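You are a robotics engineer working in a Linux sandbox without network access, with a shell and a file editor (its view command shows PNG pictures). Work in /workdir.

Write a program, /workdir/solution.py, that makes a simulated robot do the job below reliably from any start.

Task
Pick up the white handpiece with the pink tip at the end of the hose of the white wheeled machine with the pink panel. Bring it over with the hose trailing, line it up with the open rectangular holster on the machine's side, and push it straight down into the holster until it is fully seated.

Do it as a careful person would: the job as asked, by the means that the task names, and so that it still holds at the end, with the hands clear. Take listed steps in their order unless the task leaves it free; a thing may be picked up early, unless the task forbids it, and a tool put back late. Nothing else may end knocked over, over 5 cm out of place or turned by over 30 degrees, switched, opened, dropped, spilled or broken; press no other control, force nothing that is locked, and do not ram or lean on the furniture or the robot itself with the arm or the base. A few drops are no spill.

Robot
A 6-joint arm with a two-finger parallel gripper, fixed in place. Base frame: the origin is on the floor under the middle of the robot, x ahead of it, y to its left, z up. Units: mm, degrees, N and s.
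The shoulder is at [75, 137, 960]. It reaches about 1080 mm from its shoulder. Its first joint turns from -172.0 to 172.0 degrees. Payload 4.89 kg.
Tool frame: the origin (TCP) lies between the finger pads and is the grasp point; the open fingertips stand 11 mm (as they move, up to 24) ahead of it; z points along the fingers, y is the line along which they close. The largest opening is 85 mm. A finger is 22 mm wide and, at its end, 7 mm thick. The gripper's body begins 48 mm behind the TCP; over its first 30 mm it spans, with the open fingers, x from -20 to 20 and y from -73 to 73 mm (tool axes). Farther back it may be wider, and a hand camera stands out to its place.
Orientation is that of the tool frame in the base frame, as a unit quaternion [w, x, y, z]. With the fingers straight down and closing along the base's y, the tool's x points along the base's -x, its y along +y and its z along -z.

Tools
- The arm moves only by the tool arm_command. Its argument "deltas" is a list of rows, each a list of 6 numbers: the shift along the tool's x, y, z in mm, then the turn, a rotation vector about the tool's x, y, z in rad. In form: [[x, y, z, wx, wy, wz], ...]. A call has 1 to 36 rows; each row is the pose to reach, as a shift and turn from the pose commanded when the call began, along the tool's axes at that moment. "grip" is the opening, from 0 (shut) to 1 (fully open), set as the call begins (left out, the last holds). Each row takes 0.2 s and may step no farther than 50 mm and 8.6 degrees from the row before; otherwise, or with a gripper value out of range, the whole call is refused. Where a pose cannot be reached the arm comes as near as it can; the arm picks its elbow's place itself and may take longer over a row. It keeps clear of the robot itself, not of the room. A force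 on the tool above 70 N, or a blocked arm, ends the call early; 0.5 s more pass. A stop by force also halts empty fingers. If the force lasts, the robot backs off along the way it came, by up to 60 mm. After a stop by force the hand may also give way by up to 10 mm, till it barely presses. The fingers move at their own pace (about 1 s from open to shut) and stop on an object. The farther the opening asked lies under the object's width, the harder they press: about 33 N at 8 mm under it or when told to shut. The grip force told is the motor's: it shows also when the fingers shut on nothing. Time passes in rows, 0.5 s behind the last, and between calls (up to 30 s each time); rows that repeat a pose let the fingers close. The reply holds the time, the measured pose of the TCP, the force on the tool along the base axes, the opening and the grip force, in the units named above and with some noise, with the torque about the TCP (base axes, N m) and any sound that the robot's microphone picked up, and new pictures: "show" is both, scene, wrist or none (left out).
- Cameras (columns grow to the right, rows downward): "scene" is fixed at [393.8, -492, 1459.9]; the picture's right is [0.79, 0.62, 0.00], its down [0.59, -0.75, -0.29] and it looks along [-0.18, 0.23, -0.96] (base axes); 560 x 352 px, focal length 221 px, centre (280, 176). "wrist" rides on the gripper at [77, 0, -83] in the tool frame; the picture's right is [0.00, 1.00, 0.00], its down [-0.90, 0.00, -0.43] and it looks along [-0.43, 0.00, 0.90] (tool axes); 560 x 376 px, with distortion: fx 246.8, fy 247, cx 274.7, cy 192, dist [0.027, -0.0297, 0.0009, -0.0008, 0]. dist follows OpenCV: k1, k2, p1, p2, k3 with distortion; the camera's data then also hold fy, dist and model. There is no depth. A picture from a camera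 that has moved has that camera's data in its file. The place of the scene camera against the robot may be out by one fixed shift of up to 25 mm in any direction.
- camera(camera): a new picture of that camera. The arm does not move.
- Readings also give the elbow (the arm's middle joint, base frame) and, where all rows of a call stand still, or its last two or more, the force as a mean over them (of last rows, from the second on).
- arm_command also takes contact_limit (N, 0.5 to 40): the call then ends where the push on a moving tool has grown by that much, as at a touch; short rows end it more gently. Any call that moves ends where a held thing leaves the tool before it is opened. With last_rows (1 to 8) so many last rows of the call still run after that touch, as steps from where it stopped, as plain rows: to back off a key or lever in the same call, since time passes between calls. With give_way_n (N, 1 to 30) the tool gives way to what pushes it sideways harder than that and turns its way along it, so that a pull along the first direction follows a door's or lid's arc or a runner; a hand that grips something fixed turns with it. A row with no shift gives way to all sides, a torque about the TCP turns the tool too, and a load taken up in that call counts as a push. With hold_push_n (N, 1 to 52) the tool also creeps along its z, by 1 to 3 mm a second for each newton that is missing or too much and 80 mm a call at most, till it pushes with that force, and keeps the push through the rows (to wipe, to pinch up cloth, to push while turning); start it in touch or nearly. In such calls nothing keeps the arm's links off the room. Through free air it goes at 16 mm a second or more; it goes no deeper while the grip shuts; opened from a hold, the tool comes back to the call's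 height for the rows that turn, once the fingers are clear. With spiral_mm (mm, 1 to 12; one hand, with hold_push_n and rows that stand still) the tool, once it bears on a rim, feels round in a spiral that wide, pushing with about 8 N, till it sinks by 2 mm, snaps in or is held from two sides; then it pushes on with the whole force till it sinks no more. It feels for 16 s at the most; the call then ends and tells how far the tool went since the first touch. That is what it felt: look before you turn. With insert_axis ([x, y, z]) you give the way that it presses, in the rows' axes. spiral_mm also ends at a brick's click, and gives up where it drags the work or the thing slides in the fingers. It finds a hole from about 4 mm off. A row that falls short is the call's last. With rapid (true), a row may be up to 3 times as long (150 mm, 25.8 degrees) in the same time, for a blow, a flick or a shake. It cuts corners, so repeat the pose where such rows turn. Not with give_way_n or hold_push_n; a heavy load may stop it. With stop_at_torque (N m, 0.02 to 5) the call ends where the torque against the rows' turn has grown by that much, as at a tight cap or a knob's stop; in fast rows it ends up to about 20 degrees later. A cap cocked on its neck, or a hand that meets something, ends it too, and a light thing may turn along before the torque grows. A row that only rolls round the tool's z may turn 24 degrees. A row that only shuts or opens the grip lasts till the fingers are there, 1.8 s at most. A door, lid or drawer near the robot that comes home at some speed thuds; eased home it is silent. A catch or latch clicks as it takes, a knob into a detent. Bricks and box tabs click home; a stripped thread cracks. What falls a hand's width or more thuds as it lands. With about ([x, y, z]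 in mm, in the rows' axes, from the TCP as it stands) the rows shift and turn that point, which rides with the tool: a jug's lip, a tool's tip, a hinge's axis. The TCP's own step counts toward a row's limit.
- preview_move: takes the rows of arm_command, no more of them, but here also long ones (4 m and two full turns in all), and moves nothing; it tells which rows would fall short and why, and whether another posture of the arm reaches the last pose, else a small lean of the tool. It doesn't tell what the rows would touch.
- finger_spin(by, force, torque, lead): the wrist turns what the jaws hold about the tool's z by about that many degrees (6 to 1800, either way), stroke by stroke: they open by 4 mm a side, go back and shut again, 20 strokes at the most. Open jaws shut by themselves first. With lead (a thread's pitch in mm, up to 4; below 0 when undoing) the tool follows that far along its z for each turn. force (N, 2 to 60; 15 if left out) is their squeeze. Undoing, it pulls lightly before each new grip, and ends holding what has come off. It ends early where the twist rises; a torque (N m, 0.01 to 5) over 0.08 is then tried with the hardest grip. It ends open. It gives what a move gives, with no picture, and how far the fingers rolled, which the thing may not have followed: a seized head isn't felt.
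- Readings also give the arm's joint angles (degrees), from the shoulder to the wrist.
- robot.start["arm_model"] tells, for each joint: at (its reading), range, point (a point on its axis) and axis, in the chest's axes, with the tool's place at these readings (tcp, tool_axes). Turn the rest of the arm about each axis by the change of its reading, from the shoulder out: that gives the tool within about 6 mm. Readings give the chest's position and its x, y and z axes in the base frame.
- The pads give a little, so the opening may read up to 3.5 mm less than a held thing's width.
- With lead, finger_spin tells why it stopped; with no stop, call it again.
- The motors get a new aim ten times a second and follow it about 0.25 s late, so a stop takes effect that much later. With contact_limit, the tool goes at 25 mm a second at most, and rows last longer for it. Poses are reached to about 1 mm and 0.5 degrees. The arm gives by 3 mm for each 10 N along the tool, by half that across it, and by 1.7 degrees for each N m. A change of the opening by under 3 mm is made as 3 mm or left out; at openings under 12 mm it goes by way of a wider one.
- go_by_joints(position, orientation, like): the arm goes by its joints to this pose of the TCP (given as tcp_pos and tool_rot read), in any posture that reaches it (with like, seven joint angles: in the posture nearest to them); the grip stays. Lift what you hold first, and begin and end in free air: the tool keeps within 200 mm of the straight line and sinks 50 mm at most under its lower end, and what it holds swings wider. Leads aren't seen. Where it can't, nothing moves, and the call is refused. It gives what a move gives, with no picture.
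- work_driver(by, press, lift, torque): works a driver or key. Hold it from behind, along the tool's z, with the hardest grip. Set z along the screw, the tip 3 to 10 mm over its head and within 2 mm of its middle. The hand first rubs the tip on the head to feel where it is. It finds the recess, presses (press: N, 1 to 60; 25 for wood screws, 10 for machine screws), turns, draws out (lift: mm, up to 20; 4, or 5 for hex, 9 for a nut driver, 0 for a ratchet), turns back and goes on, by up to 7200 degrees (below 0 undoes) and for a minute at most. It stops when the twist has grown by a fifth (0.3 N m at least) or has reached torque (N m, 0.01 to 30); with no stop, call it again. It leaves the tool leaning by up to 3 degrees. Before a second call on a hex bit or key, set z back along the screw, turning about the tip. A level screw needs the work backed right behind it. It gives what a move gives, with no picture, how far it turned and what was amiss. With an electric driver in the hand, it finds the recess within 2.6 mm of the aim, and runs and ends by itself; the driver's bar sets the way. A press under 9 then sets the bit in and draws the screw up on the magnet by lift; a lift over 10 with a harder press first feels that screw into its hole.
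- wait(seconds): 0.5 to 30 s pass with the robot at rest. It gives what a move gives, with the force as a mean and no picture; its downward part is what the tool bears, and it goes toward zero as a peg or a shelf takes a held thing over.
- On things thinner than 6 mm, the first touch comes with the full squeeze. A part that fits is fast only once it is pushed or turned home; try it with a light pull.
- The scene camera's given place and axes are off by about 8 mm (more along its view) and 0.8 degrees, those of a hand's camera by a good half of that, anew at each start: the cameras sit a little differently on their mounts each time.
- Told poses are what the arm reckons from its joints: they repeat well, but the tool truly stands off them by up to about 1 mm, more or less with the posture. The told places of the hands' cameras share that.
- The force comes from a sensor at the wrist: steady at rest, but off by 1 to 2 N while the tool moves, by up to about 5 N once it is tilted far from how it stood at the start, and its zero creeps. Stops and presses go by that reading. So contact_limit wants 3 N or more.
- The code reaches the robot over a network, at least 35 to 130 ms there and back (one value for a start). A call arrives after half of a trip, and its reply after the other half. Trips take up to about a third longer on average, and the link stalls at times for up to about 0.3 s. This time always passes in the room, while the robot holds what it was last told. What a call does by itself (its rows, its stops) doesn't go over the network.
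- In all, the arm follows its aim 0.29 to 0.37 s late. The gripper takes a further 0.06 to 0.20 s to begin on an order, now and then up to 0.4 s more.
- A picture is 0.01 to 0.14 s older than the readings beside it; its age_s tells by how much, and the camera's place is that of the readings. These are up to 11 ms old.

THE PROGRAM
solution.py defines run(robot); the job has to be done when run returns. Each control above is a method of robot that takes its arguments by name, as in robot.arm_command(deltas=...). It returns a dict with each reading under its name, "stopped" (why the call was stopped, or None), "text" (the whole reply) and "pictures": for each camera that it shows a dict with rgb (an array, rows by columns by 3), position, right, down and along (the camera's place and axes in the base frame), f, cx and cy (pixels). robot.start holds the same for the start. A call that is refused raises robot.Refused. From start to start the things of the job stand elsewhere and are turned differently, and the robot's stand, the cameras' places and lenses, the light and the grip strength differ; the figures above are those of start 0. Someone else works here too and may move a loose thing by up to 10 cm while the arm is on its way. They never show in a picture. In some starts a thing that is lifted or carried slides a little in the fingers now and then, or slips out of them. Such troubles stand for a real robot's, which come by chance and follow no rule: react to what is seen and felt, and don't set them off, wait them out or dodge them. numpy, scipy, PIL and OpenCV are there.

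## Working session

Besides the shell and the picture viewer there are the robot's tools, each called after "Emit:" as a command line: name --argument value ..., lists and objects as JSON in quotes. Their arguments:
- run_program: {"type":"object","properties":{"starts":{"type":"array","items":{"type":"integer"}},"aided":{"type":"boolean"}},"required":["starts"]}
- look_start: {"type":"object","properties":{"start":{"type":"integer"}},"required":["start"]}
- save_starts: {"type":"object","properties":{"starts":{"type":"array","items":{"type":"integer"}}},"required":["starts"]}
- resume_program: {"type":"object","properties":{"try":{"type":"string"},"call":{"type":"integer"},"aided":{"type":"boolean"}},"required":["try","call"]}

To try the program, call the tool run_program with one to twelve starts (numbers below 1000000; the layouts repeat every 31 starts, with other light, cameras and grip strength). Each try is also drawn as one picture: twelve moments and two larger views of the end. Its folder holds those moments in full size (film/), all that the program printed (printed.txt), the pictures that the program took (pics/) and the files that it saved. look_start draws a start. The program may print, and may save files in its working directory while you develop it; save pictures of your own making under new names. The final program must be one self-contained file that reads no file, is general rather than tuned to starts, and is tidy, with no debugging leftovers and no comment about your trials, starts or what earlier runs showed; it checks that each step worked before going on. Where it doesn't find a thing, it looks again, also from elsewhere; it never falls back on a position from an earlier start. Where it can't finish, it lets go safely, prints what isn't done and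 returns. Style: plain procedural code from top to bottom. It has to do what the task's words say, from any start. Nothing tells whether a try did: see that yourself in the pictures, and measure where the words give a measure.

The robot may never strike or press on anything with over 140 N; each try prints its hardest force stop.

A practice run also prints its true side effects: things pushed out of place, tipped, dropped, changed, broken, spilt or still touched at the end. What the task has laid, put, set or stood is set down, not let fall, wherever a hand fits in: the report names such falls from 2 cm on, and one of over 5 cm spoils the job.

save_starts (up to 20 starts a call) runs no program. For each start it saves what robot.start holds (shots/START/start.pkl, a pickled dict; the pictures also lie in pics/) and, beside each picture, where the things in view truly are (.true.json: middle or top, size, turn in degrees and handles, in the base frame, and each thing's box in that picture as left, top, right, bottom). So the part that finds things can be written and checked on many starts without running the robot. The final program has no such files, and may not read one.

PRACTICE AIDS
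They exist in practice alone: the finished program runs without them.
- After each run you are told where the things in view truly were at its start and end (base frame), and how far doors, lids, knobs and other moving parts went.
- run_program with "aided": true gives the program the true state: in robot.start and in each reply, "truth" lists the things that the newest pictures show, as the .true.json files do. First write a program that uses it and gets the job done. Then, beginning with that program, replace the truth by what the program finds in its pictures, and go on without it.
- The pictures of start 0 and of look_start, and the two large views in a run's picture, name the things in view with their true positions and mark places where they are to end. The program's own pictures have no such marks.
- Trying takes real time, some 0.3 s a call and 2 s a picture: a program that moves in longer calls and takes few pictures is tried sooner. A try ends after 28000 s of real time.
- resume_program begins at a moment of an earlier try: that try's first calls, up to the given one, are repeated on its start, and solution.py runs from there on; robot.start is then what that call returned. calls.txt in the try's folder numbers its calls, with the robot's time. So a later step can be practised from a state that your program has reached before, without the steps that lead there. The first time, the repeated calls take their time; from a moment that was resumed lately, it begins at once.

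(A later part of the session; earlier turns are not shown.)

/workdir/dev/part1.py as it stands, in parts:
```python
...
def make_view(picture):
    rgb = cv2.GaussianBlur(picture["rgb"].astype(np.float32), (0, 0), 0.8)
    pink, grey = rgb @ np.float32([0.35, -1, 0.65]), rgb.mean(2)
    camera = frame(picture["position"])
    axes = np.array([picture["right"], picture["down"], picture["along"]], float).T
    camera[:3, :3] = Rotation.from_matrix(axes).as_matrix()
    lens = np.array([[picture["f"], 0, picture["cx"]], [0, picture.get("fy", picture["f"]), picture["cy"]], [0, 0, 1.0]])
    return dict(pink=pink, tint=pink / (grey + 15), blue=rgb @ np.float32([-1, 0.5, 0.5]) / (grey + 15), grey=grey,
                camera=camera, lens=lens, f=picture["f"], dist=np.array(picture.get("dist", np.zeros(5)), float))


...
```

View /workdir/runs/026_start100/film.png

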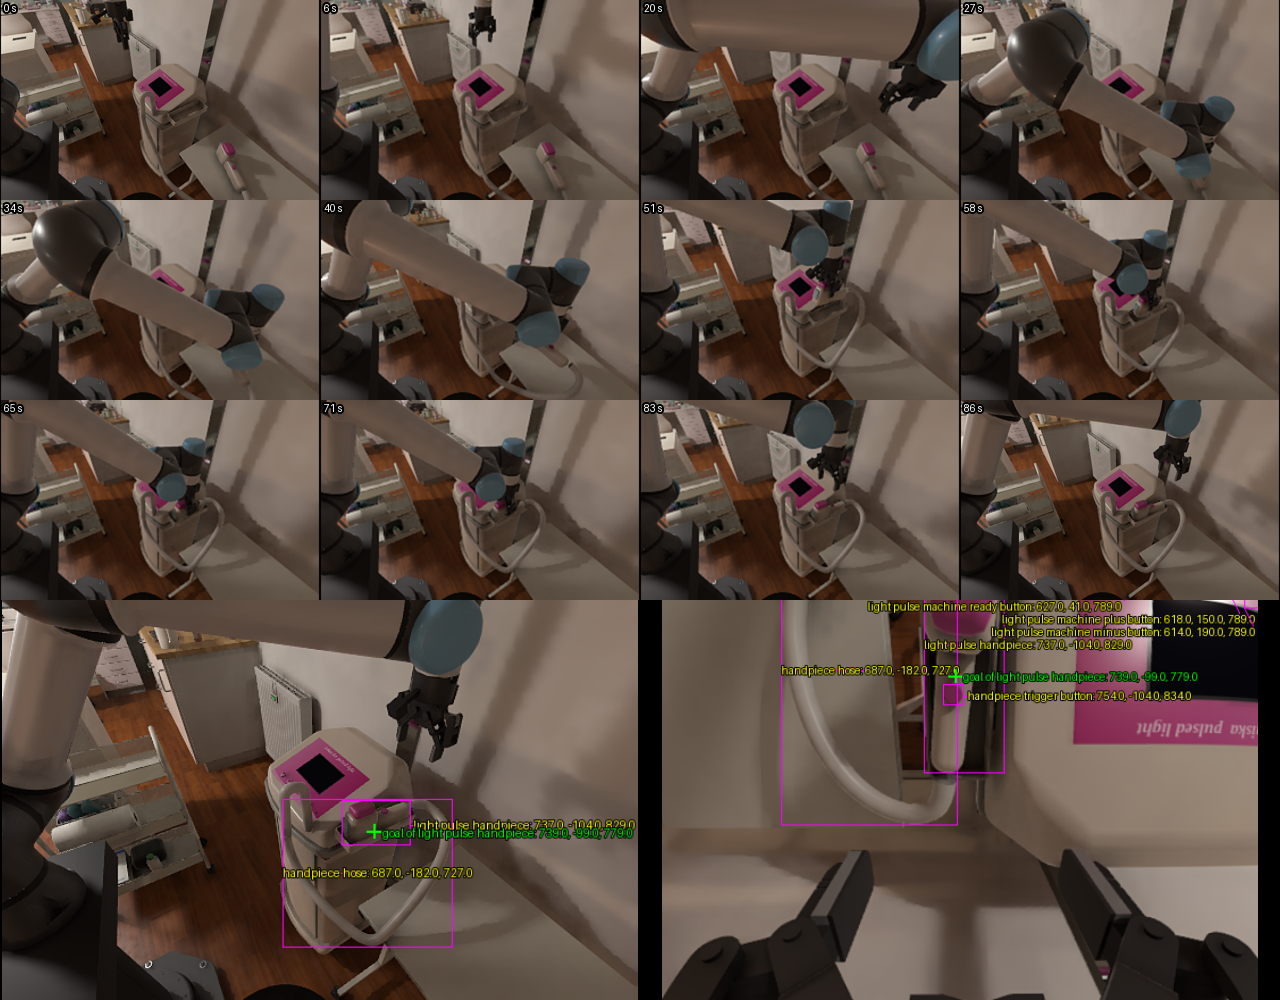

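View /workdir/runs/026_start101/film.png

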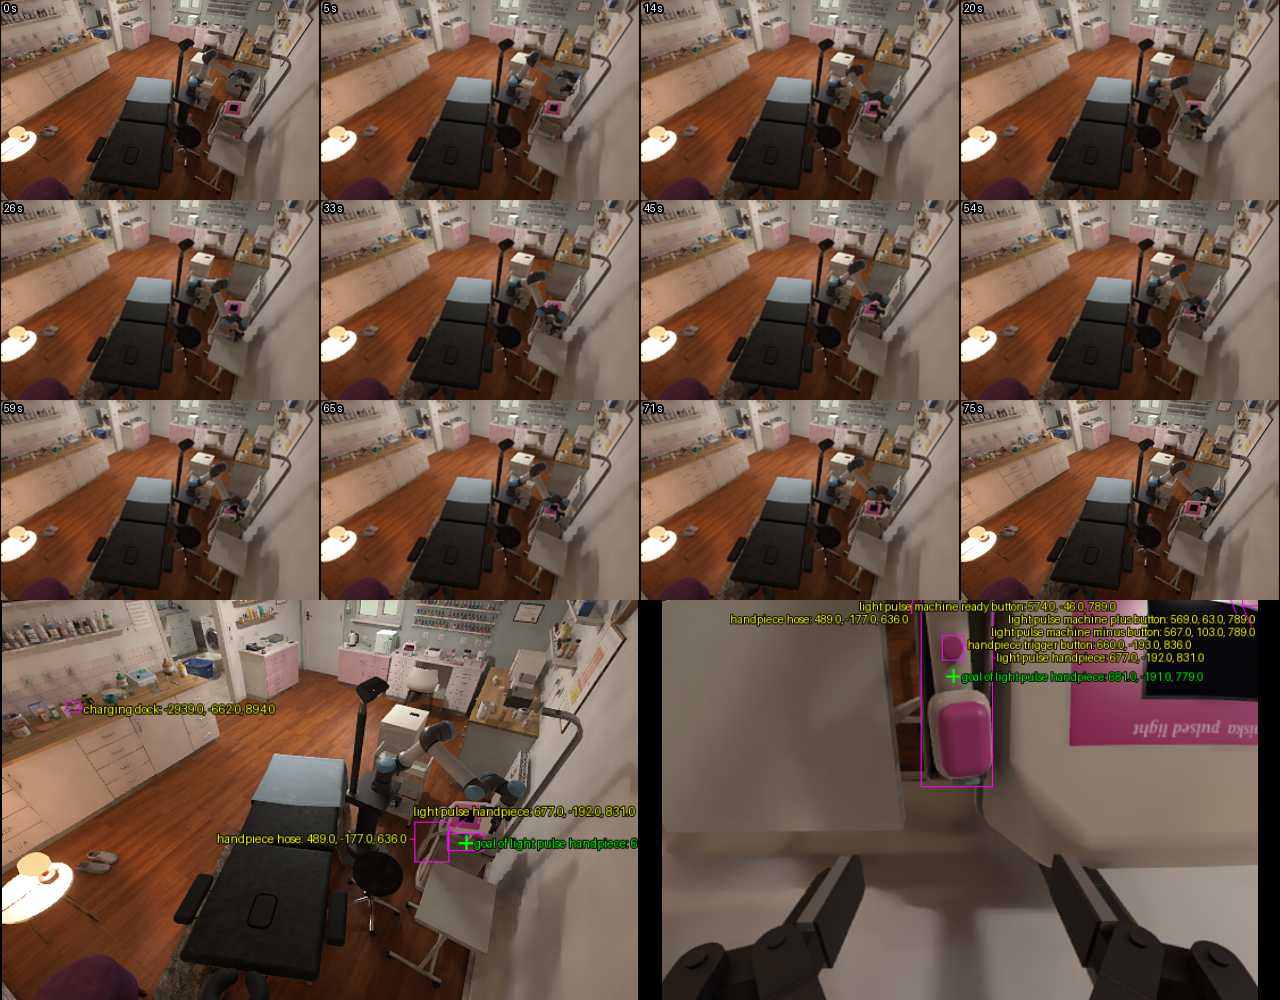

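```bash
cd /workdir && ls -lt dev | head -40; ls runs | tr '\n' ' '; for d in runs/023_*; do echo $d; head -c 1500 $d/printed.txt; done
```

```text
total 18020
-rw-r--r-- 1 agent agent   16545 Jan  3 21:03 part2.py
-rw-r--r-- 1 agent agent     851 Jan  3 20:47 exp_t.py
-rw-r--r-- 1 agent agent    1417 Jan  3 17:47 sum.py
-rw-r--r-- 1 agent agent    2599 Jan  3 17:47 tail.py
-rw-r--r-- 1 agent agent   12815 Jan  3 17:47 part1.py
-rw-r--r-- 1 agent agent    1590 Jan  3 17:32 exp_turn.py
-rw-r--r-- 1 agent agent   13234 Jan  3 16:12 part2_v1.py
-rw-r--r-- 1 agent agent 2925002 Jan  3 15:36 a.png
-rw-r--r-- 1 agent agent    2294 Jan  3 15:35 ba5.py
-rw-r--r-- 1 agent agent    1723 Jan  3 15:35 t2.py
-rw-r--r-- 1 agent agent    1757 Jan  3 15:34 ba4.py
-rw-r--r-- 1 agent agent     507 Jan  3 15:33 show.py
-rw-r--r-- 1 agent agent    2960 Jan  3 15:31 ba3.py
-rw-r--r-- 1 agent agent    1120 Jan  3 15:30 t1.py
-rw-r--r-- 1 agent agent    1830 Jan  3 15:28 hose.py
-rw-r--r-- 1 agent agent    2929 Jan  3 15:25 ba2.py
-rw-r--r-- 1 agent agent    1412 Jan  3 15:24 mounts.pkl
-rw-r--r-- 1 agent agent    3023 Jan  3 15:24 ba1.py
-rw-r--r-- 1 agent agent    3077 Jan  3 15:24 v1.py
-rw-r--r-- 1 agent agent    1116 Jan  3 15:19 exp4.py
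-rw-r--r-- 1 agent agent     184 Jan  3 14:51 sum.sh
-rw-r--r-- 1 agent agent    3862 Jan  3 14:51 exp3.py
-rw-r--r-- 1 agent agent    3413 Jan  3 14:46 exp2.py
-rw-r--r-- 1 agent agent    1778 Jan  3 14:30 base.py
-rw-r--r-- 1 agent agent    2172 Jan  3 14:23 exp1.py
-rw-r--r-- 1 agent agent 1884228 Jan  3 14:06 b.png
-rw-r--r-- 1 agent agent    1092 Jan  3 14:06 geo.py
-rw-r--r-- 1 agent agent     450 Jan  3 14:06 tile.py
-rw-r--r-- 1 agent agent 1175804 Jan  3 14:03 z.png
-rw-r--r-- 1 agent agent 2903713 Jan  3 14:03 m_wrist1.png
-rw-r--r-- 1 agent agent 2836911 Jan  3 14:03 m_wrist0.png
-rw-r--r-- 1 agent agent 3327243 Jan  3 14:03 m_scene1.png
-rw-r--r-- 1 agent agent 3230440 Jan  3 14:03 m_scene0.png
-rw-r--r-- 1 agent agent    1408 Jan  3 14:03 mont.py
002_start1 003_start7 004_start7 005_start0 005_start1 005_start2 005_start5 005_start6 005_start7 006_start1 007_start1 008_start0 008_start1 008_start2 008_start5 008_start6 008_start7 009_start0 009_start1 009_start15 009_start17 009_start2 009_start6 010_start0 010_start11 010_start13 010_start15 010_start16 010_start17 010_start18 010_start5 010_start8 010_start9 011_start0 011_start1 011_start17 012_start10 012_start12 012_start14 012_start18 012_start19 012_start2 012_start3 012_start4 012_start6 013_start12 013_start13 013_start14 013_start19 013_start3 013_start4 013_start7 013_start9 014_start31 014_start32 014_start33 014_start35 014_start36 014_start41 014_start42 014_start44 014_start46 014_start49 015_start0 015_start3 015_start8 016_start3 017_start8 018_start0 019_start1 019_start2 019_start3 019_start5 019_start7 019_start8 020_start0 020_start1 020_start2 020_start5 020_start6 020_start7 021_start10 021_start17 021_start18 021_start9 022_start0 022_start1 022_start17 022_start9 023_start1 023_start12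 023_start17 023_start18 023_start7 023_start9 024_start31 024_start32 024_start35 024_start37 024_start40 024_start42 024_start44 024_start46 024_start47 024_start48 024_start49 024_start50 025_start62 025_start64 025_start70 025_start73 025_start77 026_start100 026_start101 026_start103 026_start105 026_start107 026_start108 026_start93 026_start95 026_start96 026_start98 runs/023_start1
The handpiece is seated in its holster.
runs/023_start12
The handpiece is seated in its holster.
runs/023_start17
The handpiece is seated in its holster.
runs/023_start18
Not done: lost.
runs/023_start7
The handpiece is seated in its holster.
runs/023_start9
The handpiece is seated in its holster.
```

```bash
cd /workdir && cat dev/exp_turn.py; for s in 7 12; do echo == $s; grep -E "^\s*#.*F\[|plan_turn" runs/023_start$s/out.txt | sed -n 6,30p | cut -c1-120; done; for d in runs/008_start2 runs/008_start7 runs/009_start2 runs/009_start6; do echo == $d; ls $d; tail -c 1300 $d/printed.txt; done
```

```text
RES=[]
def do_job(job):
    find_machine(job)
    piece, view = find_handpiece(job)
    if not grasp(job, piece, plan_turn(job, piece, view)): return 'grasp'
    start, start_yaw = job.route[0]
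    end_yaw = angles(job.machine)[0] + job.end_yaw
    def to_grip(yaw): return apply(frame(yaw=yaw + job.flip), [GRIP[0], 0, 0])
    for h,x,y in PARAMS:
        job.route=job.route[:1]; n0=len(LOG); line=[]
        def note():
            r=job.now; m=frame(yaw=-hand_yaw(job)-job.flip); F=apply(m,r.get('mean force',r['wrist_force'])); T=apply(m,r['wrist_torque'])*100
            line.append('%d,%d,%d|%d,%d,%d|%.0f'%(*np.round(F),*T,r['gripper_width']))
        lifted=start+[0,0,h]
        ok=carry_to(job,lifted,start_yaw,step=15); note()
        middle=lifted-to_grip(start_yaw); beside=np.r_[apply(job.machine,(x,y,0))[:2],lifted[2]]
        legs=int(np.ceil(abs(end_yaw-start_yaw)/36))
        for share in np.arange(1,legs+1)/legs:
            yaw=start_yaw+share*(end_yaw-start_yaw)
            ok=ok and carry_to(job,middle+min(1,2*share)*(beside-middle)+to_grip(yaw),yaw,step=15); note()
        for p in ((x,y),(0,0)):
            ok=ok and carry_to(job, apply(job.machine, (*p, GRIP[2] + 95)) + to_grip(end_yaw), end_yaw, step=20); note()
        RES.append('%s %s '%((h,x,y),ok)+'  '.join(line)); open('res.txt','w').write('\n'.join(RES)+'\n')
        if not ok: return 'lost'
        for place,yaw in job.route[:0:-1]: move(job,place,yaw,step=25,turn=7,rest=0)
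        move(job,start+[0,0,45],start_yaw,step=12)
PARAMS=[(80,-30,-190),(120,-30,-190),(80,10,-190),(45,-30,-190)]
== 7
< plan_turn -107.26132223326361 flip 180 end 0
  #10 t20 [  33.7 -236.9  220.9] y-107 F[ 0.3 -0.1  0.1] T[2 5 1] w85.2  
  #11 t22 [  33.6 -236.3   73.4] y-107 F[-0.3 -0.3 -0.1] T[-1 -6  0] w85.2  
  #13 t23 [  33.4 -237.1    5.2] y-107 F[-0.3 -0.4  0.2] T[ 0 -5  0] w85.2  
  #15 t27 [  32.3 -237.   -53.2] y-108 F[-0.  -0.2  0.3] T[3 0 1] w85.2  
  #16 t30 [  32.3 -236.5  -53.7] y-108 F[ 0.1 -0.2  0.9] T[25  8 -3] w50.4  
#18 t35 [  31.8 -236.6   26.9] y-107 F[ 0.6  0.3 -6.7] T[ -8 -35 -14] w50.1  
#19 t37 [  -7.7 -195.9   26.2] y-80 F[ 1.  -0.2 -6.9] T[-10 -42 -23] w50.1  
#20 t40 [ -48.6 -162.    26.6] y-51 F[ 1.1 -0.2 -6.6] T[-18 -43 -29] w50.1  
#21 t43 [ -59.5 -174.2   25.4] y-23 F[ 2.9 -0.5 -6.4] T[ -5 -45 -45] w50.1  
#22 t45 [ -62.4 -190.4   26.5] y6 F[ 3.3 -2.  -6.1] T[ -6 -52 -39] w50.1  
#23 t48 [ -66.7 -190.4  156.7] y5 F[ 2.8 -1.8 -7.7] T[-37 -67 -31] w50.1  
#24 t51 [-33.7  -0.3 160.2] y5 F[ 1.9  1.2 -7.6] T[ -8 -37 -45] w50.1  
#25 t52 [-33.2  -0.1 159.8] y5 F[ 1.9  1.1 -7.1] T[ -1 -38 -43] w50.1  
#26 t54 [ -64.4 -190.9  153.9] y6 F[ 1.7 -2.1 -6.7] T[-18 -46 -25] w50.1  
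#27 t56 [ -59.9 -190.5   27.3] y6 F[ 1.3 -1.6 -4.8] T[ -2 -19 -28] w50.1  
#28 t57 [ -60.  -174.2   24.8] y-23 F[ 1.3 -0.7 -5. ] T[  2 -18 -29] w50.1  
#29 t59 [ -48.5 -162.2   27.1] y-51 F[ 0.5 -0.2 -6.4] T[ -5 -23 -25] w50.1  
#30 t61 [  -7.1 -195.4   25.5] y-80 F[ 1.  -0.2 -6.7] T[-11 -32 -16] w50.1  
#31 t62 [  31.4 -237.3   27.3] y-107 F[-0.1  0.2 -6.2] T[ -8 -29  -8] w50.1  
#32 t64 [  32.4 -236.8   -8.4] y-108 F[-0.1  0.  -5.9] T[ -7 -19  -6] w50.1  
#33 t66 [  32.3 -236.1   66.3] y-108 F[ 0.3  0.3 -6.7] T[-10 -27 -11] w50.1  
#34 t69 [  -7.6 -195.7   66.2] y-80 F[ 0.7  0.2 -7.2] T[-18 -45 -19] w50.1  
#35 t71 [ -49.3 -162.1   65.6] y-51 F[ 1.  -0.2 -7.2] T[-20 -39 -22] w50.1  
#36 t73 [ -59.8 -174.5   66. ] y-23 F[ 2.5 -0.5 -6.9] T[ -6 -49 -40] w50.1  
== 12
  #10 t19 [   0.5 -201.9  249.8] y-7 F[-0.2  0.4  0.1] T[-5  0 -2] w85.2  
  #11 t21 [   0.5 -219.4  250.4] y1 F[-0.1  0.1  0. ] T[-6  1  0] w85.2  
< plan_turn -81.96354366959392 flip 180 end 0
  #13 t24 [  52.5 -293.8  220.5] y-82 F[ 0.   0.2 -0.4] T[1 0 0] w85.2  
  #14 t26 [  53.5 -292.9   73.8] y-82 F[-0.4  0.2 -0.2] T[-3 -1  0] w85.2  
  #16 t27 [  51.8 -294.4    4.6] y-82 F[-0.3  0.2 -0.1] T[-7 -2  2] w85.2  
  #18 t31 [  51.6 -293.9  -55. ] y-82 F[-0.2 -0.1  0.1] T[ 1 -4  0] w85.2  
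  #19 t34 [  51.7 -293.8  -54.8] y-82 F[ 0.  -0.1  0.1] T[-2 -5 -1] w50.0  
#21 t36 [  51.9 -293.3   24.6] y-82 F[ 1.9  0.4 -6.9] T[-11 -28 -18] w50.0  
#22 t39 [ -20.5 -209.4   24.5] y-54 F[-0.4  0.2 -6.9] T[-17  -8  -2] w50.0  
#23 t41 [ -59.2 -174.6   25.3] y-27 F[-0.9  0.3 -6.4] T[-11  -2  -9] w50.0  
#24 t44 [ -63.2 -190.    25.6] y1 F[-0.2  0.2 -6.3] T[ -3  -9 -21] w50.0  
#25 t46 [ -62.5 -190.1  157.5] y2 F[ 0.1 -0.3 -7.1] T[-18 -10 -21] w50.0  
#26 t49 [-33.   -0.3 157.4] y1 F[-0.8  0.8 -6.5] T[-4  4 -9] w50.0  
#27 t50 [-32.7  -0.4 157.5] y1 F[-0.8  1.3 -6.4] T[-3  7 -9] w50.0  
#28 t53 [ -63.7 -189.9  157.5] y2 F[-0.4 -0.3 -7.1] T[-10 -11 -20] w50.0  
#29 t55 [ -62.4 -190.4   25.2] y1 F[-0.5  0.3 -6. ] T[ -3  -1 -19] w50.0  
#30 t56 [ -59.  -174.6   25.7] y-26 F[-0.9  0.5 -6.7] T[ -7   3 -10] w50.0  
#31 t58 [ -21.1 -209.9   24.1] y-54 F[-0.3 -0.  -6.7] T[-9  1 -4] w50.0  
#32 t60 [  51.2 -292.9   24.7] y-82 F[ 1.3  0.8 -6.6] T[-14 -30 -19] w50.0  
#33 t62 [  51.7 -293.9   -9.6] y-82 F[ 1.1  0.6 -6.5] T[ -5 -26 -19] w50.0  
#34 t64 [  52.3 -293.5   65.5] y-82 F[ 1.7  0.8 -7.1] T[-15 -41 -24] w50.0  
#35 t67 [ -20.2 -208.6   65.4] y-54 F[-0.6 -0.2 -6.7] T[-11  -9  -4] w50.0  
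#36 t69 [ -59.1 -175.2   65.4] y-27 F[-0.6 -0.1 -6.5] T[-7 -2 -8] w50.0  
#37 t71 [ -62.9 -189.8   65.7] y1 F[-0.3  0.1 -6.8] T[ -7 -11 -21] w50.0  
== runs/008_start2
calls.txt
film.png
log.pkl
out.txt
printed.txt
solution.py
== runs/008_start7
calls.txt
film.png
log.pkl
out.txt
printed.txt
solution.py
== runs/009_start2
calls.txt
film.png
log.pkl
out.txt
printed.txt
solution.py
== runs/009_start6
calls.txt
film.png
log.pkl
out.txt
printed.txt
solution.py
```

```bash
cd /workdir && for d in runs/008_start2 runs/008_start7 runs/008_start6 runs/009_start2 runs/009_start6; do echo == $d; cut -c1-150 $d/out.txt | head -2;  cut -c1-150 $d/out.txt | tail -7; done
```

```text
== runs/008_start2
a,b 92.0 4.0 0 rel [  76. -259.  -67.]
over 5.5 [765.4, -364.7, 999.4] F [0.1 0.9 1. ] T [-0.12  0.02  0.  ] w 85.3 None 
open 45.0 [720.4, -151.7, 836.5] F [-0.8 -2.1  1.2] T [-0.37  0.24  0.9 ] w 57.7 None 
      hp [-1. -4. 55.] yaw 5.0 tilt 3 [0.05 0.03 1.  ] mach [2. 1. 0.] 
open 47.9 [720.4, -150.3, 838.9] F [-0.   1.1  1.4] T [-0.03 -0.03  0.03] w 62.9 None 
up 49.6 [721.0, -151.8, 845.2] F [-1.1 -2.1 -0.6] T [-0.08 -0.04  0.02] w 61.5 None 
open 51.5 [720.9, -152.5, 845.3] F [-0.9 -3.3 -0.5] T [-0.03 -0.04  0.01] w 72.8 None 
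up 55.3 [719.9, -149.9, 979.1] F [ 0.   0.  -0.1] T [ 0.01 -0.01  0.  ] w 72.8 None 
END hp [-1. -1. 59.] yaw 5.0 tilt 7 [0.09 0.08 0.99] mach [2. 1. 0.] 
== runs/008_start7
a,b 72.0 5.0 0 rel [  22. -266.  -67.]
over 5.7 [797.9, -318.0, 1000.1] F [-0.5  0.2  0.6] T [-0.01 -0.07  0.  ] w 85.2 None 
open 44.4 [783.7, -91.8, 839.0] F [-0.3  2.   0.2] T [-0.05  0.03  0.02] w 55.6 None 
      hp [-1. -3. 55.] yaw 5.0 tilt 4 [0.05 0.06 1.  ] mach [1. 1. 0.] 
open 46.3 [783.7, -92.9, 838.5] F [0.4 1.  1.3] T [-0.03 -0.03  0.  ] w 62.0 None 
up 48.0 [783.4, -93.2, 846.5] F [-0.  -0.5 -0.4] T [0.03 0.01 0.  ] w 61.6 None 
open 49.9 [783.3, -94.3, 846.3] F [-0.2 -2.9 -0.9] T [-0.04  0.06  0.  ] w 72.8 None 
up 53.6 [783.3, -92.7, 978.8] F [ 0.4 -0.5 -0.2] T [ 0.07  0.04 -0.01] w 72.8 None 
END hp [-1. -1. 55.] yaw 5.0 tilt 6 [0.04 0.09 1.  ] mach [1. 1. 0.] 
== runs/008_start6
a,b 147 2.0 -180 rel [  -6. -154.  -67.]
over 3.0 [697.6, -269.5, 1000.0] F [ 0.5  0.3 -0.3] T [-0.05  0.08 -0.01] w 85.3 None 
open 45.3 [784.2, -135.1, 846.7] F [-1.   2.5 -3.4] T [-0.03  0.37  0.73] w 58.0 None 
      hp [-0. -1. 69.] yaw 5.0 tilt 14 None mach [0. 0. 0.] 
open 47.2 [784.6, -136.3, 846.0] F [-0.2  0.4 -0.7] T [-0.   -0.02 -0.01] w 61.9 None 
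up 49.1 [784.3, -136.5, 856.4] F [-0.3 -0.3 -0.7] T [ 0.07 -0.04  0.  ] w 61.9 None 
open 51.1 [784.3, -136.5, 856.4] F [-0.1 -0.1 -0.7] T [0.04 0.02 0.  ] w 72.0 None 
up 54.6 [784.8, -136.3, 985.9] F [-0.5  0.  -0.3] T [ 0.02 -0.07  0.  ] w 72.0 None 
END hp [ 1. -3. 70.] yaw 7.0 tilt 16 [0.27 0.03 0.96] mach [0. 0. 0.] 
== runs/009_start2
a,b 92.0 184.0 -180 rel [  76. -259.  -67.]
over 5.5 [766.2, -376.6, 999.3] F [0.1 0.8 0.8] T [-0.11  0.01  0.  ] w 85.3 None 
open 47.1 [640.0, -159.8, 839.8] F [0.7 1.1 1.2] T [ 0.01  0.11 -0.01] w 56.0 None 
      hp [-2. -4. 50.] yaw 175.0 tilt 0 None mach [ 1. -1.  0.] 
open 49.0 [639.7, -159.7, 838.9] F [0.5 0.6 0.8] T [-0.09  0.11  0.02] w 62.1 None 
up 50.8 [640.2, -159.2, 850.1] F [0.7 0.8 0.2] T [-0.1   0.09  0.  ] w 62.1 None 
open 52.7 [640.2, -159.2, 850.2] F [0.5 0.6 0.1] T [-0.1   0.08 -0.01] w 71.9 None 
up 56.2 [639.8, -159.0, 979.2] F [-0.3  0.   0. ] T [-0.01 -0.04 -0.01] w 71.9 None 
END hp [-2. -4. 50.] yaw 175.0 tilt 0 [0. 0. 1.] mach [ 1. -1.  0.] 
== runs/009_start6
a,b 147 182.0 -180 rel [  -6. -154.  -67.]
over 2.9 [707.6, -276.1, 1000.3] F [ 0.1  0.3 -0.4] T [-0.07  0.03  0.  ] w 85.3 None 
open 38.1 [703.0, -141.4, 839.2] F [ 0.3  0.6 -1. ] T [-0.11  0.01  0.  ] w 54.9 None 
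      hp [-3. -5. 50.] yaw 175.0 tilt 0 None mach [0. 0. 0.] 
open 40.0 [702.8, -141.4, 838.4] F [ 0.2  0.3 -0.1] T [-0.04  0.02  0.  ] w 61.9 None 
up 41.6 [703.3, -140.7, 849.3] F [ 0.   0.  -0.4] T [-0.   -0.01  0.  ] w 61.9 None 
open 43.7 [703.3, -140.7, 849.3] F [ 0.  -0.1 -0.5] T [-0.01  0.01  0.  ] w 72.0 None 
up 47.1 [702.9, -141.6, 978.4] F [ 0.2  0.1 -1. ] T [-0.01  0.02 -0.01] w 72.0 None 
END hp [-3. -5. 50.] yaw 175.0 tilt 0 [0. 0. 1.] mach [0. 0. 0.] 
```

```bash
cd /workdir && python3 - <<'E'
s=open('dev/part1.py').read()
old='''    lens = np.array([[picture["f"], 0, picture["cx"]], [0, picture.get("fy", picture["f"]), picture["cy"]], [0, 0, 1.0]])
    return dict(pink=pink, tint=pink / (grey + 15), blue=rgb @ np.float32([-1, 0.5, 0.5]) / (grey + 15), grey=grey,
                camera=camera, lens=lens, f=picture["f"], dist=np.array(picture.get("dist", np.zeros(5)), float))
'''
new='''    f = picture["f"]
    lens = np.array([[f, 0, picture["cx"]], [0, picture.get("fy", f), picture["cy"]], [0, 0, 1.0]])
    return dict(pink=pink, tint=pink / (grey + 15), blue=rgb @ np.float32([-1, 0.5, 0.5]) / (grey + 15), grey=grey,
                camera=camera, lens=lens, f=f, dist=np.array(picture.get("dist", np.zeros(5)), float))
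'''
assert old in s
open('dev/part1.py','w').write(s.replace(old,new))
E
cat dev/part1.py dev/part2.py dev/tail.py > solution.py && python3 -c "import solution"
```

```text
(no output)
```

Emit:
run_program --starts '[125,128,130,133,135,137,140,141,142,143,156,164]'

```text
start 125: the program ran to its end; ended at 173 s after 93 calls; force stops 0; side effects: none; picture: runs/027_start125/film.png
truly, at the start (base frame, mm): light pulse handpiece middle [665.0, -556.0, 712.0], turned 122.0 degrees; handpiece holster top [642.0, -258.0, 779.0], turned -96.0 degrees; light pulse machine ready button middle [557.0, -100.0, 789.0], slid to -0.0 (shut 0.0, open 4.0); light pulse machine plus button middle [569.0, 10.0, 789.0], slid to -0.0 (shut 0.0, open 4.0); light pulse machine minus button middle [573.0, 50.0, 789.0], slid to -0.0 (shut 0.0, open 4.0); handpiece hose middle [600.0, -297.0, 639.0]
truly, at the end (base frame, mm): light pulse handpiece middle [639.0, -263.0, 829.0], turned -90.0 degrees; handpiece holster top [645.0, -260.0, 779.0], turned -95.0 degrees; handpiece trigger button middle [622.0, -263.0, 834.0], slid to -0.0 (shut 0.0, open 4.0); light pulse machine ready button middle [559.0, -102.0, 789.0], slid to -0.0 (shut 0.0, open 4.0); handpiece hose middle [505.0, -262.0, 673.0]; light pulse machine plus button middle [570.0, 8.0, 789.0], slid to -0.0 (shut 0.0, open 4.0); light pulse machine minus button middle [574.0, 48.0, 789.0], slid to -0.0 (shut 0.0, open 4.0)
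truly, parts that move: light pulse machine ready button slides from 0 (shut) to 4 (open) mm: -0 at the start, -0 to -0 on the way, -0 at the end; light pulse machine plus button slides from 0 (shut) to 4 (open) mm: -0 at the start, -0 to -0 on the way, -0 at the end; light pulse machine minus button slides from 0 (shut) to 4 (open) mm: -0 at the start, -0 to -0 on the way, -0 at the end; handpiece trigger button slides from 0 (shut) to 4 (open) mm: -0 at the start, -0 to -0 on the way, -0 at the end
The handpiece is seated in its holster.

start 128: the program ran to its end; ended at 81 s after 46 calls; force stops 0; side effects: none; picture: runs/027_start128/film.png
truly, at the start (base frame, mm): light pulse handpiece middle [694.0, -458.0, 712.0], turned -11.0 degrees; handpiece holster top [693.0, -192.0, 779.0], turned -84.0 degrees; charging dock middle [-2914.0, -827.0, 894.0], turned -104.0 degrees; light pulse machine ready button middle [579.0, -54.0, 789.0], slid to -0.0 (shut 0.0, open 4.0); light pulse machine plus button middle [568.0, 56.0, 789.0], slid to -0.0 (shut 0.0, open 4.0); light pulse machine minus button middle [564.0, 96.0, 789.0], slid to -0.0 (shut 0.0, open 4.0)
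truly, at the end (base frame, mm): light pulse handpiece middle [691.0, -197.0, 829.0], turned 90.0 degrees; handpiece holster top [693.0, -192.0, 779.0], turned -84.0 degrees; charging dock middle [-2914.0, -827.0, 894.0], turned -104.0 degrees; handpiece trigger button middle [708.0, -197.0, 834.0], slid to -0.0 (shut 0.0, open 4.0); light pulse machine ready button middle [579.0, -54.0, 789.0], slid to -0.0 (shut 0.0, open 4.0); handpiece hose middle [639.0, -275.0, 721.0]; light pulse machine plus button middle [568.0, 56.0, 789.0], slid to -0.0 (shut 0.0, open 4.0); light pulse machine minus button middle [564.0, 95.0, 789.0], slid to -0.0 (shut 0.0, open 4.0)
truly, parts that move: light pulse machine ready button slides from 0 (shut) to 4 (open) mm: -0 at the start, -0 to -0 on the way, -0 at the end; light pulse machine plus button slides from 0 (shut) to 4 (open) mm: -0 at the start, -0 to -0 on the way, -0 at the end; light pulse machine minus button slides from 0 (shut) to 4 (open) mm: -0 at the start, -0 to -0 on the way, -0 at the end; handpiece trigger button slides from 0 (shut) to 4 (open) mm: -0 at the start, -0 to -0 on the way, -0 at the end
The handpiece is seated in its holster.

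start 130: the program ran to its end; ended at 74 s after 44 calls; force stops 0; side effects: none; picture: runs/027_start130/film.png
truly, at the start (base frame, mm): light pulse handpiece middle [735.0, -294.0, 712.0], turned 57.0 degrees; handpiece holster top [736.0, -140.0, 779.0], turned -88.0 degrees; charging dock middle [-2986.0, -586.0, 894.0], turned 9.0 degrees; light pulse machine minus button middle [625.0, 155.0, 789.0], slid to -0.0 (shut 0.0, open 4.0); light pulse machine plus button middle [626.0, 115.0, 789.0], slid to -0.0 (shut 0.0, open 4.0); light pulse machine ready button middle [630.0, 5.0, 789.0], slid to -0.0 (shut 0.0, open 4.0)
truly, at the end (base frame, mm): light pulse handpiece middle [735.0, -145.0, 829.0], turned 87.0 degrees; handpiece holster top [737.0, -141.0, 779.0], turned -88.0 degrees; charging dock middle [-2986.0, -586.0, 894.0], turned 9.0 degrees; handpiece trigger button middle [752.0, -146.0, 834.0], slid to -0.0 (shut 0.0, open 4.0); light pulse machine ready button middle [631.0, 4.0, 789.0], slid to -0.0 (shut 0.0, open 4.0); handpiece hose middle [683.0, -216.0, 725.0]; light pulse machine plus button middle [627.0, 114.0, 789.0], slid to -0.0 (shut 0.0, open 4.0); light pulse machine minus button middle [625.0, 154.0, 789.0], slid to -0.0 (shut 0.0, open 4.0)
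truly, parts that move: light pulse machine minus button slides from 0 (shut) to 4 (open) mm: -0 at the start, -0 to -0 on the way, -0 at the end; light pulse machine plus button slides from 0 (shut) to 4 (open) mm: -0 at the start, -0 to -0 on the way, -0 at the end; light pulse machine ready button slides from 0 (shut) to 4 (open) mm: -0 at the start, -0 to -0 on the way, -0 at the end; handpiece trigger button slides from 0 (shut) to 4 (open) mm: -0 at the start, -0 to -0 on the way, -0 at the end
The handpiece is seated in its holster.

start 133: the program ran to its end; ended at 117 s after 63 calls; force stops 0; side effects: none; picture: runs/027_start133/film.png
truly, at the start (base frame, mm): light pulse handpiece middle [762.0, -381.0, 712.0], turned 126.0 degrees; handpiece holster top [640.0, -158.0, 779.0], turned -90.0 degrees; light pulse machine ready button middle [540.0, -9.0, 789.0], slid to -0.0 (shut 0.0, open 4.0); light pulse machine plus button middle [540.0, 101.0, 789.0], slid to -0.0 (shut 0.0, open 4.0); light pulse machine minus button middle [540.0, 141.0, 789.0], slid to -0.0 (shut 0.0, open 4.0); handpiece hose middle [652.0, -163.0, 616.0]; handpiece trigger button middle [776.0, -371.0, 717.0], slid to -0.0 (shut 0.0, open 4.0)
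truly, at the end (base frame, mm): light pulse handpiece middle [637.0, -151.0, 831.0], turned -85.0 degrees; handpiece holster top [642.0, -150.0, 779.0], turned -90.0 degrees; handpiece trigger button middle [620.0, -152.0, 836.0], slid to -0.0 (shut 0.0, open 4.0); light pulse machine ready button middle [542.0, -1.0, 789.0], slid to -0.0 (shut 0.0, open 4.0); handpiece hose middle [548.0, -182.0, 708.0]; light pulse machine plus button middle [542.0, 109.0, 789.0], slid to -0.0 (shut 0.0, open 4.0); light pulse machine minus button middle [542.0, 149.0, 789.0], slid to -0.0 (shut 0.0, open 4.0)
truly, parts that move: light pulse machine ready button slides from 0 (shut) to 4 (open) mm: -0 at the start, -0 to -0 on the way, -0 at the end; light pulse machine plus button slides from 0 (shut) to 4 (open) mm: -0 at the start, -0 to -0 on the way, -0 at the end; light pulse machine minus button slides from 0 (shut) to 4 (open) mm: -0 at the start, -0 to -0 on the way, -0 at the end; handpiece trigger button slides from 0 (shut) to 4 (open) mm: -0 at the start, -0 to -0 on the way, -0 at the end
The handpiece is seated in its holster.

start 135: the program ran to its end; ended at 82 s after 49 calls; force stops 0; side effects: none; picture: runs/027_start135/film.png
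truly, at the start (base frame, mm): light pulse handpiece middle [651.0, -546.0, 712.0], turned -142.0 degrees; handpiece holster top [692.0, -308.0, 779.0], turned -97.0 degrees; charging dock middle [-2919.0, -247.0, 894.0], turned 78.0 degrees
truly, at the end (base frame, mm): light pulse handpiece middle [690.0, -309.0, 829.0], turned -97.0 degrees; handpiece holster top [693.0, -309.0, 779.0], turned -97.0 degrees; charging dock middle [-2919.0, -247.0, 894.0], turned 78.0 degrees; handpiece trigger button middle [673.0, -307.0, 834.0], slid to -0.0 (shut 0.0, open 4.0); light pulse machine ready button middle [610.0, -149.0, 789.0], slid to -0.0 (shut 0.0, open 4.0); light pulse machine plus button middle [623.0, -40.0, 789.0], slid to -0.0 (shut 0.0, open 4.0); light pulse machine minus button middle [628.0, 0.0, 789.0], slid to -0.0 (shut 0.0, open 4.0)
truly, parts that move: light pulse machine plus button slides from 0 (shut) to 4 (open) mm: -0 at the start, -0 to -0 on the way, -0 at the end; light pulse machine minus button slides from 0 (shut) to 4 (open) mm: -0 at the start, -0 to -0 on the way, -0 at the end; light pulse machine ready button slides from 0 (shut) to 4 (open) mm: -0 at the start, -0 to -0 on the way, -0 at the end; handpiece trigger button slides from 0 (shut) to 4 (open) mm: -0 at the start, -0 to -0 on the way, -0 at the end
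The handpiece is seated in its holster.

start 137: the program ran to its end; ended at 76 s after 45 calls; force stops 0; side effects: none; picture: runs/027_start137/film.png
truly, at the start (base frame, mm): light pulse handpiece middle [767.0, -475.0, 712.0], turned -45.0 degrees; handpiece holster top [666.0, -240.0, 779.0], turned -91.0 degrees
truly, at the end (base frame, mm): light pulse handpiece middle [664.0, -240.0, 831.0], turned -86.0 degrees; handpiece holster top [667.0, -239.0, 779.0], turned -91.0 degrees; handpiece trigger button middle [647.0, -241.0, 836.0], slid to -0.0 (shut 0.0, open 4.0); light pulse machine ready button middle [569.0, -89.0, 789.0], slid to -0.0 (shut 0.0, open 4.0); light pulse machine plus button middle [571.0, 21.0, 789.0], slid to -0.0 (shut 0.0, open 4.0); light pulse machine minus button middle [571.0, 61.0, 789.0], slid to -0.0 (shut 0.0, open 4.0); handpiece hose middle [454.0, -214.0, 656.0]
truly, parts that move: light pulse machine plus button slides from 0 (shut) to 4 (open) mm: -0 at the start, -0 to -0 on the way, -0 at the end; light pulse machine minus button slides from 0 (shut) to 4 (open) mm: -0 at the start, -0 to -0 on the way, -0 at the end; light pulse machine ready button slides from 0 (shut) to 4 (open) mm: -0 at the start, -0 to -0 on the way, -0 at the end; handpiece trigger button slides from 0 (shut) to 4 (open) mm: -0 at the start, -0 to -0 on the way, -0 at the end
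The handpiece is seated in its holster.

start 140: the program ran to its end; ended at 81 s after 48 calls; force stops 0; side effects: none; picture: runs/027_start140/film.png
truly, at the start (base frame, mm): light pulse handpiece middle [762.0, -436.0, 712.0], turned -137.0 degrees; handpiece holster top [750.0, -170.0, 779.0], turned -84.0 degrees; charging dock middle [-2811.0, -887.0, 894.0], turned 12.0 degrees
truly, at the end (base frame, mm): light pulse handpiece middle [748.0, -170.0, 829.0], turned -84.0 degrees; handpiece holster top [752.0, -170.0, 779.0], turned -84.0 degrees; charging dock middle [-2811.0, -887.0, 894.0], turned 12.0 degrees; handpiece trigger button middle [731.0, -172.0, 834.0], slid to -0.0 (shut 0.0, open 4.0); light pulse machine ready button middle [636.0, -34.0, 789.0], slid to -0.0 (shut 0.0, open 4.0); light pulse machine plus button middle [624.0, 76.0, 789.0], slid to -0.0 (shut 0.0, open 4.0); light pulse machine minus button middle [619.0, 116.0, 789.0], slid to -0.0 (shut 0.0, open 4.0)
truly, parts that move: light pulse machine plus button slides from 0 (shut) to 4 (open) mm: -0 at the start, -0 to -0 on the way, -0 at the end; light pulse machine minus button slides from 0 (shut) to 4 (open) mm: -0 at the start, -0 to -0 on the way, -0 at the end; light pulse machine ready button slides from 0 (shut) to 4 (open) mm: -0 at the start, -0 to -0 on the way, -0 at the end; handpiece trigger button slides from 0 (shut) to 4 (open) mm: -0 at the start, -0 to -0 on the way, -0 at the end
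The handpiece is seated in its holster.

start 141: the program ran to its end; ended at 113 s after 61 calls; force stops 0; side effects: none; picture: runs/027_start141/film.png
truly, at the start (base frame, mm): light pulse handpiece middle [825.0, -344.0, 712.0], turned 73.0 degrees; handpiece holster top [672.0, -86.0, 779.0], turned -83.0 degrees; light pulse machine ready button middle [555.0, 50.0, 789.0], slid to -0.0 (shut 0.0, open 4.0); handpiece hose middle [733.0, -171.0, 675.0]; light pulse machine plus button middle [541.0, 159.0, 789.0], slid to -0.0 (shut 0.0, open 4.0); light pulse machine minus button middle [537.0, 199.0, 789.0], slid to -0.0 (shut 0.0, open 4.0)
truly, at the end (base frame, mm): light pulse handpiece middle [672.0, -90.0, 829.0], turned -77.0 degrees; handpiece holster top [675.0, -85.0, 779.0], turned -83.0 degrees; handpiece trigger button middle [655.0, -94.0, 834.0], slid to -0.0 (shut 0.0, open 4.0); light pulse machine ready button middle [557.0, 49.0, 789.0], slid to -0.0 (shut 0.0, open 4.0); handpiece hose middle [599.0, -126.0, 707.0]; light pulse machine plus button middle [543.0, 159.0, 789.0], slid to -0.0 (shut 0.0, open 4.0); light pulse machine minus button middle [538.0, 198.0, 789.0], slid to -0.0 (shut 0.0, open 4.0)
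truly, parts that move: light pulse machine ready button slides from 0 (shut) to 4 (open) mm: -0 at the start, -0 to -0 on the way, -0 at the end; light pulse machine plus button slides from 0 (shut) to 4 (open) mm: -0 at the start, -0 to -0 on the way, -0 at the end; light pulse machine minus button slides from 0 (shut) to 4 (open) mm: -0 at the start, -0 to -0 on the way, -0 at the end; handpiece trigger button slides from 0 (shut) to 4 (open) mm: -0 at the start, -0 to -0 on the way, -0 at the end
The handpiece is seated in its holster.

start 142: the program ran to its end; ended at 92 s after 49 calls; force stops 0; side effects: none; picture: runs/027_start142/film.png
truly, at the start (base frame, mm): light pulse handpiece middle [740.0, -522.0, 712.0], turned 139.0 degrees; handpiece holster top [649.0, -252.0, 779.0], turned -94.0 degrees; charging dock middle [-3007.0, -310.0, 894.0], turned -83.0 degrees; light pulse machine minus button middle [568.0, 53.0, 789.0], slid to -0.0 (shut 0.0, open 4.0); light pulse machine plus button middle [566.0, 13.0, 789.0], slid to -0.0 (shut 0.0, open 4.0); light pulse machine ready button middle [559.0, -97.0, 789.0], slid to -0.0 (shut 0.0, open 4.0)
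truly, at the end (base frame, mm): light pulse handpiece middle [646.0, -257.0, 830.0], turned -88.0 degrees; handpiece holster top [651.0, -253.0, 779.0], turned -93.0 degrees; charging dock middle [-3007.0, -310.0, 894.0], turned -83.0 degrees; handpiece trigger button middle [630.0, -257.0, 836.0], slid to -0.0 (shut 0.0, open 4.0); light pulse machine ready button middle [560.0, -98.0, 789.0], slid to -0.0 (shut 0.0, open 4.0); light pulse machine plus button middle [567.0, 12.0, 789.0], slid to -0.0 (shut 0.0, open 4.0); handpiece hose middle [505.0, -255.0, 663.0]; light pulse machine minus button middle [569.0, 52.0, 789.0], slid to -0.0 (shut 0.0, open 4.0)
truly, parts that move: light pulse machine minus button slides from 0 (shut) to 4 (open) mm: -0 at the start, -0 to -0 on the way, -0 at the end; light pulse machine plus button slides from 0 (shut) to 4 (open) mm: -0 at the start, -0 to -0 on the way, -0 at the end; light pulse machine ready button slides from 0 (shut) to 4 (open) mm: -0 at the start, -0 to -0 on the way, -0 at the end; handpiece trigger button slides from 0 (shut) to 4 (open) mm: -0 at the start, -0 to -0 on the way, -0 at the end
The handpiece is seated in its holster.

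start 143: the program ran to its end; ended at 110 s after 60 calls; force stops 0; side effects: none; picture: runs/027_start143/film.png
truly, at the start (base frame, mm): light pulse handpiece middle [697.0, -520.0, 712.0], turned -48.0 degrees; handpiece holster top [657.0, -235.0, 779.0], turned -94.0 degrees; charging dock middle [-3020.0, -261.0, 894.0], turned 105.0 degrees; light pulse machine ready button middle [568.0, -79.0, 789.0], slid to -0.0 (shut 0.0, open 4.0); light pulse machine plus button middle [575.0, 31.0, 789.0], slid to -0.0 (shut 0.0, open 4.0); light pulse machine minus button middle [578.0, 71.0, 789.0], slid to -0.0 (shut 0.0, open 4.0)
truly, at the end (base frame, mm): light pulse handpiece middle [655.0, -234.0, 831.0], turned -89.0 degrees; handpiece holster top [659.0, -234.0, 779.0], turned -94.0 degrees; charging dock middle [-3020.0, -261.0, 894.0], turned 105.0 degrees; handpiece trigger button middle [638.0, -234.0, 836.0], slid to -0.0 (shut 0.0, open 4.0); light pulse machine ready button middle [570.0, -78.0, 789.0], slid to -0.0 (shut 0.0, open 4.0); light pulse machine plus button middle [577.0, 32.0, 789.0], slid to -0.0 (shut 0.0, open 4.0); light pulse machine minus button middle [580.0, 72.0, 789.0], slid to -0.0 (shut 0.0, open 4.0); handpiece hose middle [460.0, -200.0, 649.0]
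truly, parts that move: light pulse machine ready button slides from 0 (shut) to 4 (open) mm: -0 at the start, -0 to -0 on the way, -0 at the end; light pulse machine plus button slides from 0 (shut) to 4 (open) mm: -0 at the start, -0 to -0 on the way, -0 at the end; light pulse machine minus button slides from 0 (shut) to 4 (open) mm: -0 at the start, -0 to -0 on the way, -0 at the end; handpiece trigger button slides from 0 (shut) to 4 (open) mm: -0 at the start, -0 to -0 on the way, -0 at the end
The handpiece is seated in its holster.

start 156: the program ran to its end; ended at 124 s after 64 calls; force stops 0; side effects: none; picture: runs/027_start156/film.png
truly, at the start (base frame, mm): light pulse handpiece middle [665.0, -556.0, 712.0], turned 122.0 degrees; handpiece holster top [642.0, -258.0, 779.0], turned -96.0 degrees; charging dock middle [-3018.0, -213.0, 894.0], turned -140.0 degrees; light pulse machine ready button middle [557.0, -100.0, 789.0], slid to -0.0 (shut 0.0, open 4.0); light pulse machine plus button middle [569.0, 10.0, 789.0], slid to -0.0 (shut 0.0, open 4.0); light pulse machine minus button middle [573.0, 50.0, 789.0], slid to -0.0 (shut 0.0, open 4.0)
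truly, at the end (base frame, mm): light pulse handpiece middle [640.0, -264.0, 829.0], turned -89.0 degrees; handpiece holster top [645.0, -260.0, 779.0], turned -95.0 degrees; charging dock middle [-3018.0, -213.0, 894.0], turned -140.0 degrees; handpiece trigger button middle [623.0, -264.0, 834.0], slid to -0.0 (shut 0.0, open 4.0); light pulse machine ready button middle [559.0, -103.0, 789.0], slid to -0.0 (shut 0.0, open 4.0); handpiece hose middle [506.0, -263.0, 673.0]; light pulse machine plus button middle [569.0, 7.0, 789.0], slid to -0.0 (shut 0.0, open 4.0); light pulse machine minus button middle [573.0, 47.0, 789.0], slid to -0.0 (shut 0.0, open 4.0)
truly, parts that move: light pulse machine ready button slides from 0 (shut) to 4 (open) mm: -0 at the start, -0 to -0 on the way, -0 at the end; light pulse machine plus button slides from 0 (shut) to 4 (open) mm: -0 at the start, -0 to -0 on the way, -0 at the end; light pulse machine minus button slides from 0 (shut) to 4 (open) mm: -0 at the start, -0 to -0 on the way, -0 at the end; handpiece trigger button slides from 0 (shut) to 4 (open) mm: -0 at the start, -0 to -0 on the way, -0 at the end
The handpiece is seated in its holster.

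start 164: the program ran to its end; ended at 147 s after 75 calls; force stops 0; side effects: none; picture: runs/027_start164/film.png
truly, at the start (base frame, mm): light pulse handpiece middle [762.0, -381.0, 712.0], turned 126.0 degrees; handpiece holster top [640.0, -158.0, 779.0], turned -90.0 degrees; charging dock middle [-3148.0, -524.0, 894.0], turned -89.0 degrees; light pulse machine minus button middle [540.0, 140.0, 789.0], slid to -0.0 (shut 0.0, open 4.0); light pulse machine plus button middle [540.0, 100.0, 789.0], slid to -0.0 (shut 0.0, open 4.0); light pulse machine ready button middle [540.0, -10.0, 789.0], slid to -0.0 (shut 0.0, open 4.0)
truly, at the end (base frame, mm): light pulse handpiece middle [635.0, -150.0, 831.0], turned -85.0 degrees; handpiece holster top [640.0, -150.0, 779.0], turned -90.0 degrees; charging dock middle [-3148.0, -524.0, 894.0], turned -89.0 degrees; handpiece trigger button middle [618.0, -151.0, 836.0], slid to -0.0 (shut 0.0, open 4.0); light pulse machine ready button middle [541.0, 0.0, 789.0], slid to -0.0 (shut 0.0, open 4.0); handpiece hose middle [543.0, -181.0, 707.0]; light pulse machine plus button middle [542.0, 110.0, 789.0], slid to -0.0 (shut 0.0, open 4.0); light pulse machine minus button middle [542.0, 150.0, 789.0], slid to -0.0 (shut 0.0, open 4.0)
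truly, parts that move: light pulse machine minus button slides from 0 (shut) to 4 (open) mm: -0 at the start, -0 to -0 on the way, -0 at the end; light pulse machine plus button slides from 0 (shut) to 4 (open) mm: -0 at the start, -0 to -0 on the way, -0 at the end; light pulse machine ready button slides from 0 (shut) to 4 (open) mm: -0 at the start, -0 to -0 on the way, -0 at the end; handpiece trigger button slides from 0 (shut) to 4 (open) mm: -0 at the start, -0 to -0 on the way, -0 at the end
The handpiece is seated in its holster.
```

```bash
cd /workdir && python3 dev/sum.py 027
```

```text
start125 32/180/-180 31/180/-180 F7 Tz98 w19-50 fm0.86 press1 measure_machine carry #23  the held thing left the tool; pose[-5.9 -4.6 49.4][ 5.5  0.2 -0.9] | ok
start128 -100/180/0 F3 Tz45 w50-50 fm0.92 press0 pose[-1.8 -4.3 48.9][173.8   0.1  -0. ] | ok
start130 -33/180/0 F3 Tz13 w50-50 fm0.87 press0 pose[-1.3 -4.1 48.2][173.8  -0.1  -0.1] | ok
start133 35/180/-180 F7 Tz92 w50-50 fm0.85 press1 pose[-5.4 -1.5 52.9][ 4.8  0.6 -6.3] | ok
start135 -52/0/0 F2 Tz46 w50-50 fm0.93 press0 measure_machine pose[-3.2 -0.3 49.6][-0.   0.8 -0.2] | ok
start137 45/0/0 F3 Tz85 w50-50 fm0.94 press0 pose[-3.8 -1.  51.7][ 5.   0.5 -5.7] | ok
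start140 -47/0/0 F2 Tz47 w50-50 fm0.93 press0 measure_machine pose[-4.3  0.4 49.2][-0.   0.6 -0.5] | ok
start141 -17/180/-180 F2 Tz51 w50-50 fm0.83 press1 measure_machine pose[-4.2 -4.  50. ][ 5.4  0.5 -1.9] | ok
start142 49/180/-180 F7 Tz98 w50-50 fm0.85 press0 pose[-4.6 -4.4 50.9][ 5.8 -0.4 -0.2] | ok
start143 42/0/0 F3 Tz86 w50-50 fm0.95 press1 pose[-4.4 -1.1 51.8][ 5.1  0.7 -5.8] | ok
start156 32/180/-180 F7 Tz112 w50-51 fm0.88 press1 measure_machine pose[-5.4 -4.6 49.7][ 5.7  0.4 -0.9] | ok
start164 35/180/-180 F7 Tz95 w50-50 fm0.80 press2 pose[-5.5 -2.2 52.5][ 4.7  0.4 -6.8] | ok
```

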